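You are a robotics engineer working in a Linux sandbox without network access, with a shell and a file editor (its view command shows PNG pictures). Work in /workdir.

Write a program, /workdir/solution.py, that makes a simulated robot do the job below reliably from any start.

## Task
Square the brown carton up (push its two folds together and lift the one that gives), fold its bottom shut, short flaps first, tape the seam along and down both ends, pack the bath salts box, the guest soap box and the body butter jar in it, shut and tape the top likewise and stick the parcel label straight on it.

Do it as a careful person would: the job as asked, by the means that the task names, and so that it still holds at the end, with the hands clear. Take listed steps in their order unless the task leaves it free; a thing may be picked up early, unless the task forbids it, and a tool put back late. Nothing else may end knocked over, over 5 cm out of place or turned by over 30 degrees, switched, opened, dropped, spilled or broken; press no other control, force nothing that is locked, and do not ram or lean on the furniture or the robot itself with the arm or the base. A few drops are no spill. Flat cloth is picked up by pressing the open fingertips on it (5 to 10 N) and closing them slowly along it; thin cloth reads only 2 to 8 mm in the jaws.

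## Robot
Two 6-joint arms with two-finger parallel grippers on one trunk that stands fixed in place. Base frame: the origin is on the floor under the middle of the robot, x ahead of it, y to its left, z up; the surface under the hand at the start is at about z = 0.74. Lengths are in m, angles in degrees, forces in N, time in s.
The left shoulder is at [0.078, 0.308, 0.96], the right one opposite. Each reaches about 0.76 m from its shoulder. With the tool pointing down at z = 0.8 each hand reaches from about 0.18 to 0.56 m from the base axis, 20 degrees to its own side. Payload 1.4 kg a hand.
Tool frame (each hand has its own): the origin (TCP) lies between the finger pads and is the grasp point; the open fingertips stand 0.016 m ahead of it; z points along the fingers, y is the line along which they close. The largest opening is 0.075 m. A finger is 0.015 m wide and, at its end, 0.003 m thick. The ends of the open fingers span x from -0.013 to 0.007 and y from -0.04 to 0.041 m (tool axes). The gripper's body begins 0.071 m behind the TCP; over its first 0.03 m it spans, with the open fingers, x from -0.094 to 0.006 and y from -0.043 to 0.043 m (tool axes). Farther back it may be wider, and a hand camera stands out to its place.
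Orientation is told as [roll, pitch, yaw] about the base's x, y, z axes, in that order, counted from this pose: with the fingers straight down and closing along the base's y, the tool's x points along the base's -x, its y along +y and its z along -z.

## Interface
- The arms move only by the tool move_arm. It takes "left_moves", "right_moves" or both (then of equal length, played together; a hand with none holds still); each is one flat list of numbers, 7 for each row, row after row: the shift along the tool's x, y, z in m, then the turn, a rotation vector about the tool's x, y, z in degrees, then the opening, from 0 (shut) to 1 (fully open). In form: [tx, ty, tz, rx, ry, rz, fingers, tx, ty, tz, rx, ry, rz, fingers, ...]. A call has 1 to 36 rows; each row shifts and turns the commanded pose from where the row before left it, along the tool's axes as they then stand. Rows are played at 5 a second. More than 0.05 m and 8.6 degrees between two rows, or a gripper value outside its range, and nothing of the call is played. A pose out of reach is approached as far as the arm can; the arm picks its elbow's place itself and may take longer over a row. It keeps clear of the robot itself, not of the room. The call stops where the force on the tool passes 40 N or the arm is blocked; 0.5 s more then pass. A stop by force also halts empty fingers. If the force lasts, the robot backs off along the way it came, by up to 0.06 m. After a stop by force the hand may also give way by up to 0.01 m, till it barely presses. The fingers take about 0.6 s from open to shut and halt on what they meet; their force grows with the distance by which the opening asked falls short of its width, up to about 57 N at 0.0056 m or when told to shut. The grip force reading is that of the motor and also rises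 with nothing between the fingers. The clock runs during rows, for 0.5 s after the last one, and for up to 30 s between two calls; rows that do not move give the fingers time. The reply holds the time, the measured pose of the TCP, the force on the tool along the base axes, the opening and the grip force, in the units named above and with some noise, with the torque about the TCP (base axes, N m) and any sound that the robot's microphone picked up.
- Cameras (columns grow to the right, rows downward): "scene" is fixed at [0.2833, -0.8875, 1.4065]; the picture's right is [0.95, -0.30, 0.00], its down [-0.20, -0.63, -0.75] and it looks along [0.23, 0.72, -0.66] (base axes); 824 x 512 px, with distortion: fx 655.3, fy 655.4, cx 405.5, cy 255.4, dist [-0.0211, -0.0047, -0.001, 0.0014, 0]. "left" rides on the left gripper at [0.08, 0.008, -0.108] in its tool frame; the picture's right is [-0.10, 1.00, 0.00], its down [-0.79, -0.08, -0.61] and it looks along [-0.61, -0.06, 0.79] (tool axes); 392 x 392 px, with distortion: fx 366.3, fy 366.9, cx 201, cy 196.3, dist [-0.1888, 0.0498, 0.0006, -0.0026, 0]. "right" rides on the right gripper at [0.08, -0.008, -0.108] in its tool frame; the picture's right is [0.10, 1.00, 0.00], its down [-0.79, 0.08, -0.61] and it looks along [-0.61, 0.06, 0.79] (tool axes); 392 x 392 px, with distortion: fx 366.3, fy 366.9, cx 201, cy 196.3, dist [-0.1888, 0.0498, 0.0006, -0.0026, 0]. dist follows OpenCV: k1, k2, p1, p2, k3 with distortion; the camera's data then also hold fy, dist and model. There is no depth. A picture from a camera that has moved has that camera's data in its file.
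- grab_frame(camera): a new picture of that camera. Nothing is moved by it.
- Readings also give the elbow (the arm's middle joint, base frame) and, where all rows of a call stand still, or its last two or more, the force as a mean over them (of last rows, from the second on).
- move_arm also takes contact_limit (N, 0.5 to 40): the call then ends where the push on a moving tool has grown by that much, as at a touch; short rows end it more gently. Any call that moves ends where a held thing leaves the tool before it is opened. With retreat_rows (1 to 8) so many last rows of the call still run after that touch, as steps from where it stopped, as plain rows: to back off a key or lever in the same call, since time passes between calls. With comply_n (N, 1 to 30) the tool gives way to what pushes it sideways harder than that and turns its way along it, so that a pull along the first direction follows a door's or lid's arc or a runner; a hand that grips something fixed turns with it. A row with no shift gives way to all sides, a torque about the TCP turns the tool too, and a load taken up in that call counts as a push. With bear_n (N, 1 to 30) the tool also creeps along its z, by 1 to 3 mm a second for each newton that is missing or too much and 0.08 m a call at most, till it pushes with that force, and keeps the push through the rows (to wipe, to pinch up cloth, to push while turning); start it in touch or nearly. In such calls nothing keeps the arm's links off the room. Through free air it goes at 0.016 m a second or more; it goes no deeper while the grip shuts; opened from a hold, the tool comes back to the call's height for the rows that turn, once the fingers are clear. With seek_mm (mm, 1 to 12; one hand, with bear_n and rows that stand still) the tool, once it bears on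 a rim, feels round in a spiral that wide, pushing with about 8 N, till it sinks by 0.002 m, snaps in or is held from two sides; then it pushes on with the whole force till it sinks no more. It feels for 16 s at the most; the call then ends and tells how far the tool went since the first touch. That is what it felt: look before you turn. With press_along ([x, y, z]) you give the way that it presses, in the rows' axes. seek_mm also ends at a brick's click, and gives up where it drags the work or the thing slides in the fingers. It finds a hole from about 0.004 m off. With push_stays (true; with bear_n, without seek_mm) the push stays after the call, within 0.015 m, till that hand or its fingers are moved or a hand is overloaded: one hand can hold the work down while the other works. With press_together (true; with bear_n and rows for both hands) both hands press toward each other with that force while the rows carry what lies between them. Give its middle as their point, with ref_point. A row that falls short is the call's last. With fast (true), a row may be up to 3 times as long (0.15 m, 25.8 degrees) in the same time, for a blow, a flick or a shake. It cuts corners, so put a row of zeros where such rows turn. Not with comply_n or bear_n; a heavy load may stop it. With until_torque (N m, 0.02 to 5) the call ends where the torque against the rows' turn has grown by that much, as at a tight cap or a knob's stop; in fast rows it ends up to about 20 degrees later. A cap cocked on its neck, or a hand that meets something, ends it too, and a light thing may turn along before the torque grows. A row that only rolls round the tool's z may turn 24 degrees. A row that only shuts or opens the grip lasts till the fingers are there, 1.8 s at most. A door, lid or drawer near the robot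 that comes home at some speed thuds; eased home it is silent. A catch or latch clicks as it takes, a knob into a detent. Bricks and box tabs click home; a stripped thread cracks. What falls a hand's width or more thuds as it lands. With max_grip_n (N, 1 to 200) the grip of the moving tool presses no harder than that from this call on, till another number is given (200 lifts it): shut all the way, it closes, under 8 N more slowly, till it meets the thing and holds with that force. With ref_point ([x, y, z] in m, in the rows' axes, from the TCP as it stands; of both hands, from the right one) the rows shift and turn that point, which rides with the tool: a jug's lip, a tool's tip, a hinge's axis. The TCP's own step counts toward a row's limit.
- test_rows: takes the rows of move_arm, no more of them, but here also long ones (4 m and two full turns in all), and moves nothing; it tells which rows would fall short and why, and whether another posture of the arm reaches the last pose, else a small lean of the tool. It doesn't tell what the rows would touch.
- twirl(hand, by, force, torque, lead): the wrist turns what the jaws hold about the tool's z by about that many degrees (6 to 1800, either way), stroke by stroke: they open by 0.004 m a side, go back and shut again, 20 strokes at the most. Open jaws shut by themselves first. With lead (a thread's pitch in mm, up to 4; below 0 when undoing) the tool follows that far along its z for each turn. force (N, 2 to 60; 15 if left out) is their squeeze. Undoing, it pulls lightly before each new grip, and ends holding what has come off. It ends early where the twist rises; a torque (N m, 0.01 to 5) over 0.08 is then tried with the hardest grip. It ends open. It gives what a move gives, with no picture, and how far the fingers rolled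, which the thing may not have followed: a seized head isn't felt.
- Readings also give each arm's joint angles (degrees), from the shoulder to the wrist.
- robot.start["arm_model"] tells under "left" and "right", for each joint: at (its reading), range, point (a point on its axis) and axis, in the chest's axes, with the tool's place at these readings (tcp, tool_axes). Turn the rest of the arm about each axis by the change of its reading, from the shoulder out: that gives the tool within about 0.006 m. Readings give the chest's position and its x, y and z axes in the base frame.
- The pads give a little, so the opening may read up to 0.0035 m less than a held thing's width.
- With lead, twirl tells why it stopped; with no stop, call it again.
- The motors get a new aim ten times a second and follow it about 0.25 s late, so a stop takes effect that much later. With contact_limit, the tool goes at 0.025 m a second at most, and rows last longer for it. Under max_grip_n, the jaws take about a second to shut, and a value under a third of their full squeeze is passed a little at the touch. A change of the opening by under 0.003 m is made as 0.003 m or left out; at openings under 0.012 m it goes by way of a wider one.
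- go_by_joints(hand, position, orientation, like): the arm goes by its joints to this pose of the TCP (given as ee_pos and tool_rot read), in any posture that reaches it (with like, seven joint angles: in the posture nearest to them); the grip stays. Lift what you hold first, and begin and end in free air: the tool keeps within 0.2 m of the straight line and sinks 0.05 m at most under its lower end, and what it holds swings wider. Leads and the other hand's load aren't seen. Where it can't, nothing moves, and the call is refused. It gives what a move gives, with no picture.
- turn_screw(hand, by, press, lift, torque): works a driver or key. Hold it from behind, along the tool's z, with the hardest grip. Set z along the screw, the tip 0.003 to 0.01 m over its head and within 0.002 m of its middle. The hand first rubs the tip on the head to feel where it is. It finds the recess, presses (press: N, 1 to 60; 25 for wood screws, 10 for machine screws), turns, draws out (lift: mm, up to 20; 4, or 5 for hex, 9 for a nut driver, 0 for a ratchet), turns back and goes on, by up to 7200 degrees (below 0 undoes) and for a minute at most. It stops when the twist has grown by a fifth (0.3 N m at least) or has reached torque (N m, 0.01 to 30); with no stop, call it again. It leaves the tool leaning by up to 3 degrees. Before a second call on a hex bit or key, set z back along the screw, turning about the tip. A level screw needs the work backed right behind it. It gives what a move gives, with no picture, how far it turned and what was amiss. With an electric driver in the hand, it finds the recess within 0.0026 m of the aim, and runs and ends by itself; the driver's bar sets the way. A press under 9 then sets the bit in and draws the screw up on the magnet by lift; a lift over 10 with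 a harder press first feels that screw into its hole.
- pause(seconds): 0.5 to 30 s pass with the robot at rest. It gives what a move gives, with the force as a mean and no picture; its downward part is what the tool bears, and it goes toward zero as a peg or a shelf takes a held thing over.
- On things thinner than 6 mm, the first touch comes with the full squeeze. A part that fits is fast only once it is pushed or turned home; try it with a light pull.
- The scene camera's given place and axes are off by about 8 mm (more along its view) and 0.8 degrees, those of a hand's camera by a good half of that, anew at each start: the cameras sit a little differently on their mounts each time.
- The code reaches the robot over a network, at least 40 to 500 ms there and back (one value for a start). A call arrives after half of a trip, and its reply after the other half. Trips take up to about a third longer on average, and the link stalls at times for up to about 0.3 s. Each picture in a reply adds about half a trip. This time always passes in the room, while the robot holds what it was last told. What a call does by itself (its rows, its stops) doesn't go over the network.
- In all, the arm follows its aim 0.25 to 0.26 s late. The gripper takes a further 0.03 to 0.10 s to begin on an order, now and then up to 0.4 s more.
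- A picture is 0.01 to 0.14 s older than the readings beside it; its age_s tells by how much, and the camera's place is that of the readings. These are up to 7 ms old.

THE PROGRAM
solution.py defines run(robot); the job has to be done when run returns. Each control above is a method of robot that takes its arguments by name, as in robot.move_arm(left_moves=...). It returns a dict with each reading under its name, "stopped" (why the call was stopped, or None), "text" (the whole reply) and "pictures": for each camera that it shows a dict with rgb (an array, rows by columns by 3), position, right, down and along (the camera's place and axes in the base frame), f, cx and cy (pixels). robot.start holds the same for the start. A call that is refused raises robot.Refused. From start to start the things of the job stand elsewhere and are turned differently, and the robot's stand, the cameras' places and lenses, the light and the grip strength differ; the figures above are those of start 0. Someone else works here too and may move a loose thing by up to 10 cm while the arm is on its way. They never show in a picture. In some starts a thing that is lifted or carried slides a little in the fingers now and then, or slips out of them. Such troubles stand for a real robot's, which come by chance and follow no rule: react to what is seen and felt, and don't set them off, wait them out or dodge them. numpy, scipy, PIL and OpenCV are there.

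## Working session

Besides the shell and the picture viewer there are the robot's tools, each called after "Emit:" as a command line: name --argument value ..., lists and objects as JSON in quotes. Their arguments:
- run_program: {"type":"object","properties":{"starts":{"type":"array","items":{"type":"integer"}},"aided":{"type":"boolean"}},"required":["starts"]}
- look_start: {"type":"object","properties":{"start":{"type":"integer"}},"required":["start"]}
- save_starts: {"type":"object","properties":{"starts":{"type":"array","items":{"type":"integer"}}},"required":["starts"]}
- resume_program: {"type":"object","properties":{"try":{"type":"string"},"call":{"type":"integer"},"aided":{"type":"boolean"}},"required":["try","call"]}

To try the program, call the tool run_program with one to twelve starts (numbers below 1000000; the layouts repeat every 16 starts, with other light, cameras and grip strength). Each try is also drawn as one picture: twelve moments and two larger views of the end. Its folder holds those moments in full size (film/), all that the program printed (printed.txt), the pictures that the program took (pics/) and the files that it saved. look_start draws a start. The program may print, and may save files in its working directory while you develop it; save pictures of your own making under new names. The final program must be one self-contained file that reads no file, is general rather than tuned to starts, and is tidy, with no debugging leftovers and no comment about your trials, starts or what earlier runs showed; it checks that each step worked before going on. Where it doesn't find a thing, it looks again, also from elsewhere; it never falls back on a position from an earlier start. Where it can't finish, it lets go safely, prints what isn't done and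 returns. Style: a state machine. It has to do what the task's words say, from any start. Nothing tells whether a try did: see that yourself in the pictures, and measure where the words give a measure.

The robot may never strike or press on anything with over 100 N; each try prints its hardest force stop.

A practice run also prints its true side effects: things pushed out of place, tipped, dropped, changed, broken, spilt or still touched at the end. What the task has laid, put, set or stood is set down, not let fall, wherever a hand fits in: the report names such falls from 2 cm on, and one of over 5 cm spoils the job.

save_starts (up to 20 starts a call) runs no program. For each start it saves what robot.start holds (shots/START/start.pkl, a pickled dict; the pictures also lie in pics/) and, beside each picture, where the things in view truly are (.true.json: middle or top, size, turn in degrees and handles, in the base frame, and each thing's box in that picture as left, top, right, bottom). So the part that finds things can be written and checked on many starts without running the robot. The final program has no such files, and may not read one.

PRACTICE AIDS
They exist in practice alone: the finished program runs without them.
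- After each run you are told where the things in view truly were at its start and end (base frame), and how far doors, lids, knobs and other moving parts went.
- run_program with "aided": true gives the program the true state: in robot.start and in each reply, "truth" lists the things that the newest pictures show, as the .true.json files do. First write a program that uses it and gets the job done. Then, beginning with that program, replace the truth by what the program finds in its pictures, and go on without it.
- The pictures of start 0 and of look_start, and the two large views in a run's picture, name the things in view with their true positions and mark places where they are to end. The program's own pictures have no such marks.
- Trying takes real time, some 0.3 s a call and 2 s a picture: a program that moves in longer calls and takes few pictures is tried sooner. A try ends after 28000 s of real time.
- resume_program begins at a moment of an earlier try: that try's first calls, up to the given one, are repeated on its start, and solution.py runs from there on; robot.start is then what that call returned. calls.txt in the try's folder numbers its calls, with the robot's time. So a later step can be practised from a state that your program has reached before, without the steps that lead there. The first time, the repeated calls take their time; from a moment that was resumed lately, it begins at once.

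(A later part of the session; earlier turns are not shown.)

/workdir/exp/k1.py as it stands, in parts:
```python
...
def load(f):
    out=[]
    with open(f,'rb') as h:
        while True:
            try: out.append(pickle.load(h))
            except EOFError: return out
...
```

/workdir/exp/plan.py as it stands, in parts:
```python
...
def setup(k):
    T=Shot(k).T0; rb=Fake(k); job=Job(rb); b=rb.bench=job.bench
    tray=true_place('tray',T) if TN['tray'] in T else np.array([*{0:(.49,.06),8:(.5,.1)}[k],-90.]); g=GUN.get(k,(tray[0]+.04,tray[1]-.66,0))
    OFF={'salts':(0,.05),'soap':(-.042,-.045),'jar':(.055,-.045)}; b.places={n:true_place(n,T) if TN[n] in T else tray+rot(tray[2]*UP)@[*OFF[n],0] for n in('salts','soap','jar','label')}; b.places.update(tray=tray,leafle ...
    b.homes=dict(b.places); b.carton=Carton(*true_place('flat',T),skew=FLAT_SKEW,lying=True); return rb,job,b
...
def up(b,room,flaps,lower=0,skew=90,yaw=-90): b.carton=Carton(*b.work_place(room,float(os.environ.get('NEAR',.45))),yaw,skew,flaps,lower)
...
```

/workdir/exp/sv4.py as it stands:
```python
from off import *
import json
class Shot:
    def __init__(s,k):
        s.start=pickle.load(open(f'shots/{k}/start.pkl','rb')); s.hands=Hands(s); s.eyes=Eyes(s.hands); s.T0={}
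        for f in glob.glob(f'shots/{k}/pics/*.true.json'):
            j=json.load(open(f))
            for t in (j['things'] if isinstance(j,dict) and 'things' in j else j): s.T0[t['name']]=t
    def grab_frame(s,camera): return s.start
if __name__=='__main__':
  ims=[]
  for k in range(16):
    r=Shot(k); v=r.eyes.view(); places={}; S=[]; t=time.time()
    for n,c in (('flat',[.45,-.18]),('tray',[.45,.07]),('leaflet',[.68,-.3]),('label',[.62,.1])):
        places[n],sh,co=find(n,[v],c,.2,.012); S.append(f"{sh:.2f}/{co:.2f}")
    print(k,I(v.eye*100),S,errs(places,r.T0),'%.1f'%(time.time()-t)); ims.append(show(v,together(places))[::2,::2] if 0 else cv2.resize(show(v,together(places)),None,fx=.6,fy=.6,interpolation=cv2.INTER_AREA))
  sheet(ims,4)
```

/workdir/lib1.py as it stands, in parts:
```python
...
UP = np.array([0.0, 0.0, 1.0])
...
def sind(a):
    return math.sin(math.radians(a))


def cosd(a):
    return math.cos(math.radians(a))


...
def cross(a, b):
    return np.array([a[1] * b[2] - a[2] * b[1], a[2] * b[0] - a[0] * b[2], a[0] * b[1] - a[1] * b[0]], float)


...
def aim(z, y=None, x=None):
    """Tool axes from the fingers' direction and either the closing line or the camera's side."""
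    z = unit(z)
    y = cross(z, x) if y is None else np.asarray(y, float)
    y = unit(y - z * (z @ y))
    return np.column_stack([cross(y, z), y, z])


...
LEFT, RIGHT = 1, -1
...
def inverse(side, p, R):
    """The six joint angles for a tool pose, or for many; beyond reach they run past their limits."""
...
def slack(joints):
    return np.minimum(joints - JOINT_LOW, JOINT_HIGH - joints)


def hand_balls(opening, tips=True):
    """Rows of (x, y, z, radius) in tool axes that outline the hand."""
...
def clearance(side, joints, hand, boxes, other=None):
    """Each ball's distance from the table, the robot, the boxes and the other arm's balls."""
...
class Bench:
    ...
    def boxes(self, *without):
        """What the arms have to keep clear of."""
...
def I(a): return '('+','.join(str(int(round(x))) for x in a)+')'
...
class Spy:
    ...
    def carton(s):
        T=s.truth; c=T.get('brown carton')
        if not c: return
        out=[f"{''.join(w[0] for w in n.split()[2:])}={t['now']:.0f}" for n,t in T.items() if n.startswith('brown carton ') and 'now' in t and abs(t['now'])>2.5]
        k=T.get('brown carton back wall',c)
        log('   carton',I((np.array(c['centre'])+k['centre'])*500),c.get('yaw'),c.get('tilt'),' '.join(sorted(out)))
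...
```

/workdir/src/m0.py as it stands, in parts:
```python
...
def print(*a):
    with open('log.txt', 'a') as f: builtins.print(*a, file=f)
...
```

```bash
cd /workdir; cat exp/gun.py exp/tp2.py exp/spin.py
```

```text
def gun_pick(b, along=0.035):
    b.go(R=((0.42,-0.5,0.95),rpy(0,0,0),1),quiet=True); b.grab('right')
    t=b.truth['blue tape gun']; A=rot([0,0,t['yaw']]); P=np.array(t['centre'])+A@[-0.094+along,-0.017,0]; P[2]=0.766
    print(t)
    yaw=t['yaw']-180
    while margin('right',P,rpy(0,0,yaw))<2: yaw+=1
    print('yaw',yaw)
    R=rpy(0,0,yaw)
    b.go(R=by_joints(b.R,P+0.1*Z,R,0.8),quiet=True)
    b.go(R=(P,),step=0.02); b.go(R=[(None,)]*2); b.grab('right')
    b.go(R=[(None,None,0)]*3); b.grab('right'); print(b.truth['blue tape gun'])
    b.go(R=(P+0.15*Z,),step=0.02); b.grab('right'); print(b.truth['blue tape gun'])
    b.mark('gun')
ROLLER=np.array([0.203,0.038,-0.003])
def gun_pose(c,lean,u=np.array([0,1.,0]),pitch=0):
    v=np.cross(u,Z); X=-u*sind(lean)-Z*cosd(lean)
    R=rot(pitch*u)@aim(v,x=X); return np.asarray(c)-R@ROLLER,R
def roller(b): return b.R.p+b.R.R@ROLLER
def true_roller(b):
    t=b.truth['blue tape gun']; c=np.array(t['centre']); d=unit(c-t['handles'][0]); n=-b.R.R[:,2]; n=unit(n-d*(d@n))
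    X=rot(-10.25*n)@d; return c+0.144*X-0.055*np.cross(n,X)
def gun_put(b,P,R):
    b.go(R=by_joints(b.R,P+0.12*Z,R),quiet=True)
    b.go(R=(P+0.03*Z,),quiet=True); b.go(R=(P+0.002*Z,),step=0.008)
    b.go(R=[(None,None,0.7)]*2,quiet=True); b.go(R=(P+0.14*Z,),quiet=True); b.grab('right'); print(b.truth['blue tape gun'])
def spin(b,c1,e=0.085,deep=0.012,**kw):
    m,u,v,w=frame(b); m=m+0.003*Z; a0=math.degrees(math.atan2(u[1],u[0]))
    def at(a,c,z): return (c+e*hv(a)+(0.016+z)*Z,rpy(0,0,a+180),1)
    p=at(a0,m,0.05); b.go(R=by_joints(b.R,p[0]+0.03*Z,p[1],1)+[p],quiet=True); b.grab('right')
    b.go(R=at(a0,m,-deep),step=0.01); b.look(); print(b.R.tq)
    b.mark('pressed'); c1=np.array([*c1,m[2]])
    b.go(R=at(a0,c1,-deep),step=0.015); b.look(); print(b.R.tq)
    for a in (-120,-150,-180,-210,-240,-270):
        b.go(R=[at(a+k,c1,-deep) for k in (20,10,0)],step=0.015,**kw); b.look(); print(b.R.tq, I(frame(b)[0]*1000))
    b.go(R=(b.R.cp+0.08*Z,)); b.look(); print(I(frame(b)[0]*1000))
    b.mark('spun')
def run(robot):
    b=Bot(robot); b.restore(MARK); b.look()
    m,u,v,w=frame(b); m=m+0.003*Z+0.002*v; print('frame',I(m*1000),u,w)
    dp=np.array([0,0,0.010]); dR=rot([-1,-2,0])
    def G(a,z,l):
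        p,R=gun_pose(m+a*u+z*Z,l,-u); return (p+dp,dR@R)
    A=np.column_stack([u,v,Z])
    def show():
        b.look(); m1=frame(b)[0]+0.003*Z; print('    roller',I((roller(b)-m1)@A*1000),I((true_roller(b)-m1)@A*1000),b.R.tq,[n for n in b.last['truth'] if 'tape' in n['name'] and 'gun' not in n['name']])
    b.go(L=(b.L.cp-0.012*Z,),quiet=True)
    b.go(R=G(.16,-.045,-40)); show()
    b.go(R=G(.11,-.045,-40),step=0.01); show()
    b.mark('wall')
    b.go(R=G(.11,-.015,-38),step=0.008); show()
    b.go(R=[G(.115,.0,-35),G(.11,.006,-30)],step=0.008); show()
    b.go(R=[G(.09,.002,-28),G(.06,.002,-25)],step=0.008); show()
    b.go(R=G(.02,.002,-25),step=0.008); show()
    b.mark('half'); b.grab('left')
TIP=np.array([0,0,.016])
def box_pose(b):
    c=b.truth['brown carton']; k=np.array(b.truth['brown carton back wall']['centre']); m=(np.array(c['centre'])+k)/2; m[2]+=0.0535
    return m,c['yaw']
def stroke(b,c1,goal,about=-90):
    m,yaw=box_pose(b); c1=np.array([*c1,m[2]])
    a0=min((yaw+90*i for i in range(-4,5)),key=lambda a:abs(a-90)); long_=round((a0-yaw)/90)%2==0
    hl,hn=(0.12,0.085) if long_ else (0.085,0.12); turn=min((goal+90*i-a0 for i in range(-4,5)),key=lambda a:abs(a-about))
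    def at(f,al,n,z): a=a0+turn*f; return m+(c1-m)*f+al*hv(a)+n*hv(a+90)+z*Z
    box=lambda f:(at(f,0,0,-0.1),rot([0,0,a0+turn*f]),np.array([hl,hn,0.1]))
    def left(f,n,z=-0.03): return fit_pose('left',at(f,hl-0.035,hn+n,z),TIP,aim(hv(-35-30*f)-0.8*Z,x=-Z),0,[box(f)])
    def right(f,n,z=-0.025): return fit_pose('right',at(f,0.035-hl,-hn-n,z),np.array([0.006,0,.016]),aim(-Z,x=hv(a0+turn*f+90)),0,[box(f)])
    r=[right(0,0.035,0.05),right(0,0.03)]; l=[left(0,0.04,0.06),left(0,0.03)]
    print('gap',arm_gap(l[0],r[1]),arm_gap(l[1],r[1]),I(r[1][1][:,2]*100))
    assert b.go(R=by_joints(b.R,*r[0])+r[1:],quiet=True)
    assert b.go(L=by_joints(b.L,*l[0])+l[1:],quiet=True); b.look()
    assert b.go(L=left(0,0.005),R=right(0,0.005),step=0.01); b.look()
    for f in (.33,.66,1):
        F=[f-d for d in (.22,.11,0)]
        assert b.go(L=[left(k,0.002) for k in F],R=[right(k,0.002) for k in F],step=0.015); b.look(); print('   ',round(a0+turn*f),I(box_pose(b)[0]*1000))
    assert b.go(L=[left(1,0.025),left(1,0.06,0.07)],R=[right(1,0.025),right(1,0.04,0.05)],quiet=True); b.look()
```

```bash
cd /workdir && cat exp/tp3.py exp/tp4.py exp/tp5.py exp/sp1.py | cut -c1-260; for d in runs/0[2-5]*; do if grep -q "rip" $d/*.txt 2>/dev/null; then echo -n "$d "; fi; done
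```

```text
def run(robot):
    b=Bot(robot); b.restore(MARK); b.look()
    m,u,v,w=frame(b); m=m+0.003*Z-0.003*v; print('frame',I(m*1000),u,w)
    dp=np.array([0,0,0.010]); dR=rot([-1,-2,0])
    def G(a,z,l):
        p,R=gun_pose(m+a*u+z*Z,l,-u); return (p+dp,dR@R)
    A=np.column_stack([u,v,Z])
    def show():
        b.look(); b.grab('left'); m1=frame(b)[0]+0.003*Z; print('    roller',I((roller(b)-m1)@A*1000),I((true_roller(b)-m1)@A*1000),b.R.tq)
    pl,Rl=view_pose('left',m-0.3*u+0.03*Z+0.1*v,m-0.12*u-0.0*Z,b.L.cR)
    b.go(L=[(b.L.cp+0.05*Z,),(b.L.cp+0.07*Z-0.1*u,)],quiet=True); b.go(L=by_joints(b.L,pl,Rl,1)); show()
    b.go(R=G(-.05,.0,-15),step=0.01); show()
    b.go(R=G(-.11,.0,5),step=0.01); show()
    b.mark('edge')
    b.go(R=[G(-.128,.0,20),G(-.136,-.012,35)],step=0.008); show()
    b.go(R=[G(-.134,-.03,50),G(-.132,-.055,58)],step=0.008); show()
    b.mark('down')
    b.go(R=[G(-.14,-.055,45),G(-.15,-.05,30)],step=0.008); show()
    b.go(R=[G(-.16,-.045,15)],step=0.008); show()
    b.go(R=[G(-.19,.03,15)],step=0.015); show()
def run(robot):
    b=Bot(robot); b.restore(MARK); b.look()
    m,u,v,w=frame(b); m=m+0.003*Z-0.003*v; print('frame',I(m*1000),u,w)
    dp=np.array([0,0,0.010]); dR=rot([-1,-2,0])
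    def G(a,z,l):
        p,R=gun_pose(m+a*u+z*Z,l,-u); return (p+dp,dR@R)
    A=np.column_stack([u,v,Z])
    def show():
        b.grab('scene'); m1=frame(b)[0]+0.003*Z; print('    roller',I((roller(b)-m1)@A*1000),I((true_roller(b)-m1)@A*1000),b.R.tq)
    b.go(L=[(b.L.cp+0.05*Z,),(b.L.cp+0.07*Z-0.1*u,),(b.L.cp+0.07*Z-0.3*u-0.1*v,)],quiet=True)
    for a0,a1,l,z in ((.075,.05,-25,-.012),(.02,-.005,20,.004),(-.04,-.065,20,-.01),(-.09,-.11,-33,-.02)):
        b.go(R=[(b.R.cp+0.035*Z,),G(a0,.035,l)]); 
        b.go(R=G(a0,z,l),step=0.01); show()
        b.go(R=G(a1,z,l),step=0.005); show()
    b.go(R=[(b.R.cp+0.035*Z,),G(-.2,.05,10)]); b.look()
def run(robot):
    b=Bot(robot); b.restore(MARK); b.look()
    m,u,v,w=frame(b); m=m+0.003*Z-0.003*v; print('frame',I(m*1000),u,w)
    dp=np.array([0,0,0.010]); dR=rot([-1,-2,0])
    def G(a,z,l):
        p,R=gun_pose(m+a*u+z*Z,l,-u); return (p+dp,dR@R)
    A=np.column_stack([u,v,Z])
    def show():
        b.grab('scene'); m1=frame(b)[0]+0.003*Z; t=b.truth['blue tape gun']; d=unit(np.array(t['centre'])-t['handles'][0]); print('    roller',I((roller(b)-m1)@A*1000),I((true_roller(b)-m1)@A*1000),b.R.tq,'lean',round(math.degrees(math.acos(-d[2]))+10.25))
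    b.go(L=(b.L.cp-0.012*Z,),quiet=True)
    for l in (-78,-68,-58,-48):
        b.go(R=[(b.R.cp+0.035*Z,),G(.085,.05,l)],quiet=True); 
        b.go(R=G(.085,-.005,l),step=0.01); show(); b.grab('left')
def run(robot):
    b=Bot(robot); b.restore(MARK); b.look()
    gun_put(b,np.array([0.482,-0.607,0.769]),rpy(0,0,-154)); b.mark('put')
    spin(b,(0.49,-0.24))
runs/057_start5 runs/058_start5 runs/059_start5 
```

```bash
cd /workdir && cat > exp/gf.py <<'E'
from plan import *
ROLLER=np.array([.2303,-.034,0]); GRIP=np.array([.04,0,-.003])
def pose(c,a,z,l,sl):
    X=c.u*sind(l)-UP*cosd(l); G=np.column_stack([X,cross(-c.v,X),-c.v]); P=c.rim+a*c.u+z*UP-G@ROLLER
    return P+G@GRIP,G@aim([sind(sl),0,-cosd(sl)],x=[1,0,0])
PATH=[(.17,-.058,-45),(.136,-.058,-45),(.136,0,-42),(.12,.015,-30),(.05,.015,-22),(-.035,.015,-22),(-.04,.06,-45)]
for lower in (0,90):
    print('lower',lower)
    for k in (0,2,6,7,9,10,12,13):
        rb,job,b=setup(k); up(b,.155,(90,90,90,90),lower); out=[]
        for sl in (0,10,20,30):
            S=np.array([slack(inverse(RIGHT,*pose(b.carton,*q,sl))) for q in PATH]); i=np.unravel_index(S.argmin(),S.shape)
            room=min(clearance(RIGHT,inverse(RIGHT,*pose(b.carton,*q,sl)),hand_balls(.25),b.boxes('gun')).min() for q in PATH)
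            out.append(f'{sl}: {S.min():.0f}@{i[0]}j{i[1]} r{room*1000:.0f}')
        print(' ',k,I(b.carton.place[:2]*1000),' | '.join(out))
E
python3 exp/gf.py; python3 - <<'E'
import pickle
f=open('/workdir/runs/091_start5/obs.pkl','rb'); T={}
try:
    while 1:
        d=pickle.load(f)
        for t in d.get('truth') or []: T[t['name']]=t
except EOFError: pass
print(T.get('blue tape gun'),T.get('parcel label'),sorted(T))
E
ls runs/059_start5/pics | tail -8
```

```text
lower 0
  0 (465,-195) 0: 4@5j1 r76 | 10: 5@5j1 r101 | 20: 8@5j1 r122 | 30: 14@5j1 r130
  2 (465,-155) 0: 4@4j1 r76 | 10: 5@4j1 r101 | 20: 9@5j1 r126 | 30: 15@5j1 r129
  6 (450,-166) 0: 0@4j1 r76 | 10: 2@5j1 r101 | 20: 5@5j1 r121 | 30: 11@5j1 r125
  7 (450,-177) 0: 0@5j1 r76 | 10: 1@5j1 r101 | 20: 5@5j1 r119 | 30: 11@5j1 r125
  9 (450,-255) 0: 0@5j1 r76 | 10: 2@5j1 r101 | 20: 7@5j1 r120 | 30: 13@5j1 r127
  10 (450,-105) 0: -0@4j1 r76 | 10: 1@4j1 r101 | 20: 5@6j1 r116 | 30: 10@6j1 r126
  12 (450,-255) 0: 0@5j1 r76 | 10: 2@5j1 r101 | 20: 7@5j1 r120 | 30: 13@5j1 r127
  13 (484,-269) 0: 9@5j1 r76 | 10: 11@5j1 r101 | 20: 15@5j1 r126 | 30: 21@5j1 r136
lower 90
  0 (465,-195) 0: 1@6j2 r52 | 10: 7@6j2 r86 | 20: 11@5j1 r104 | 30: 15@5j1 r122
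  2 (465,-155) 0: -4@1j3 r42 | 10: 6@6j2 r72 | 20: 12@5j1 r104 | 30: 15@5j1 r119
  6 (450,-166) 0: -5@1j3 r31 | 10: 3@6j2 r65 | 20: 8@5j1 r104 | 30: 12@5j1 r104
  7 (450,-177) 0: -3@1j3 r34 | 10: 4@6j2 r69 | 20: 8@5j1 r104 | 30: 11@5j1 r106
  9 (450,-255) 0: -0@5j2 r70 | 10: 8@5j1 r86 | 20: 9@5j1 r104 | 30: 14@5j1 r122
  10 (450,-105) 0: -11@1j3 r25 | 10: 3@6j2 r56 | 20: 8@4j1 r93 | 30: 11@4j1 r104
  12 (450,-255) 0: -0@5j2 r70 | 10: 8@5j1 r86 | 20: 9@5j1 r104 | 30: 14@5j1 r122
  13 (484,-269) 0: 7@5j2 r70 | 10: 15@5j2 r86 | 20: 18@5j1 r104 | 30: 22@5j1 r122
None {'name': 'parcel label', 'centre': [0.684, 0.07, 0.815], 'size': [0.076, 0.114, 0.0], 'yaw': -90.0, 'tilt': 0, 'foot_top_z': [0.814, 0.816]} ['bath salts box', 'body butter jar', 'brown carton', 'brown carton back bottom flap', 'brown carton back top flap', 'brown carton back wall', 'brown carton front bottom flap', 'brown carton front top flap', 'brown carton inside', 'brown carton left bottom flap', 'brown carton left top flap', 'brown carton left wall', 'brown carton right bottom flap', 'brown carton right top flap', 'brown carton right wall', 'guest soap box', 'parcel label', 'toiletries tray']
199_scene.json
199_scene.png
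202_scene.json
202_scene.png
204_scene.json
204_scene.png
206_scene.json
206_scene.png
```

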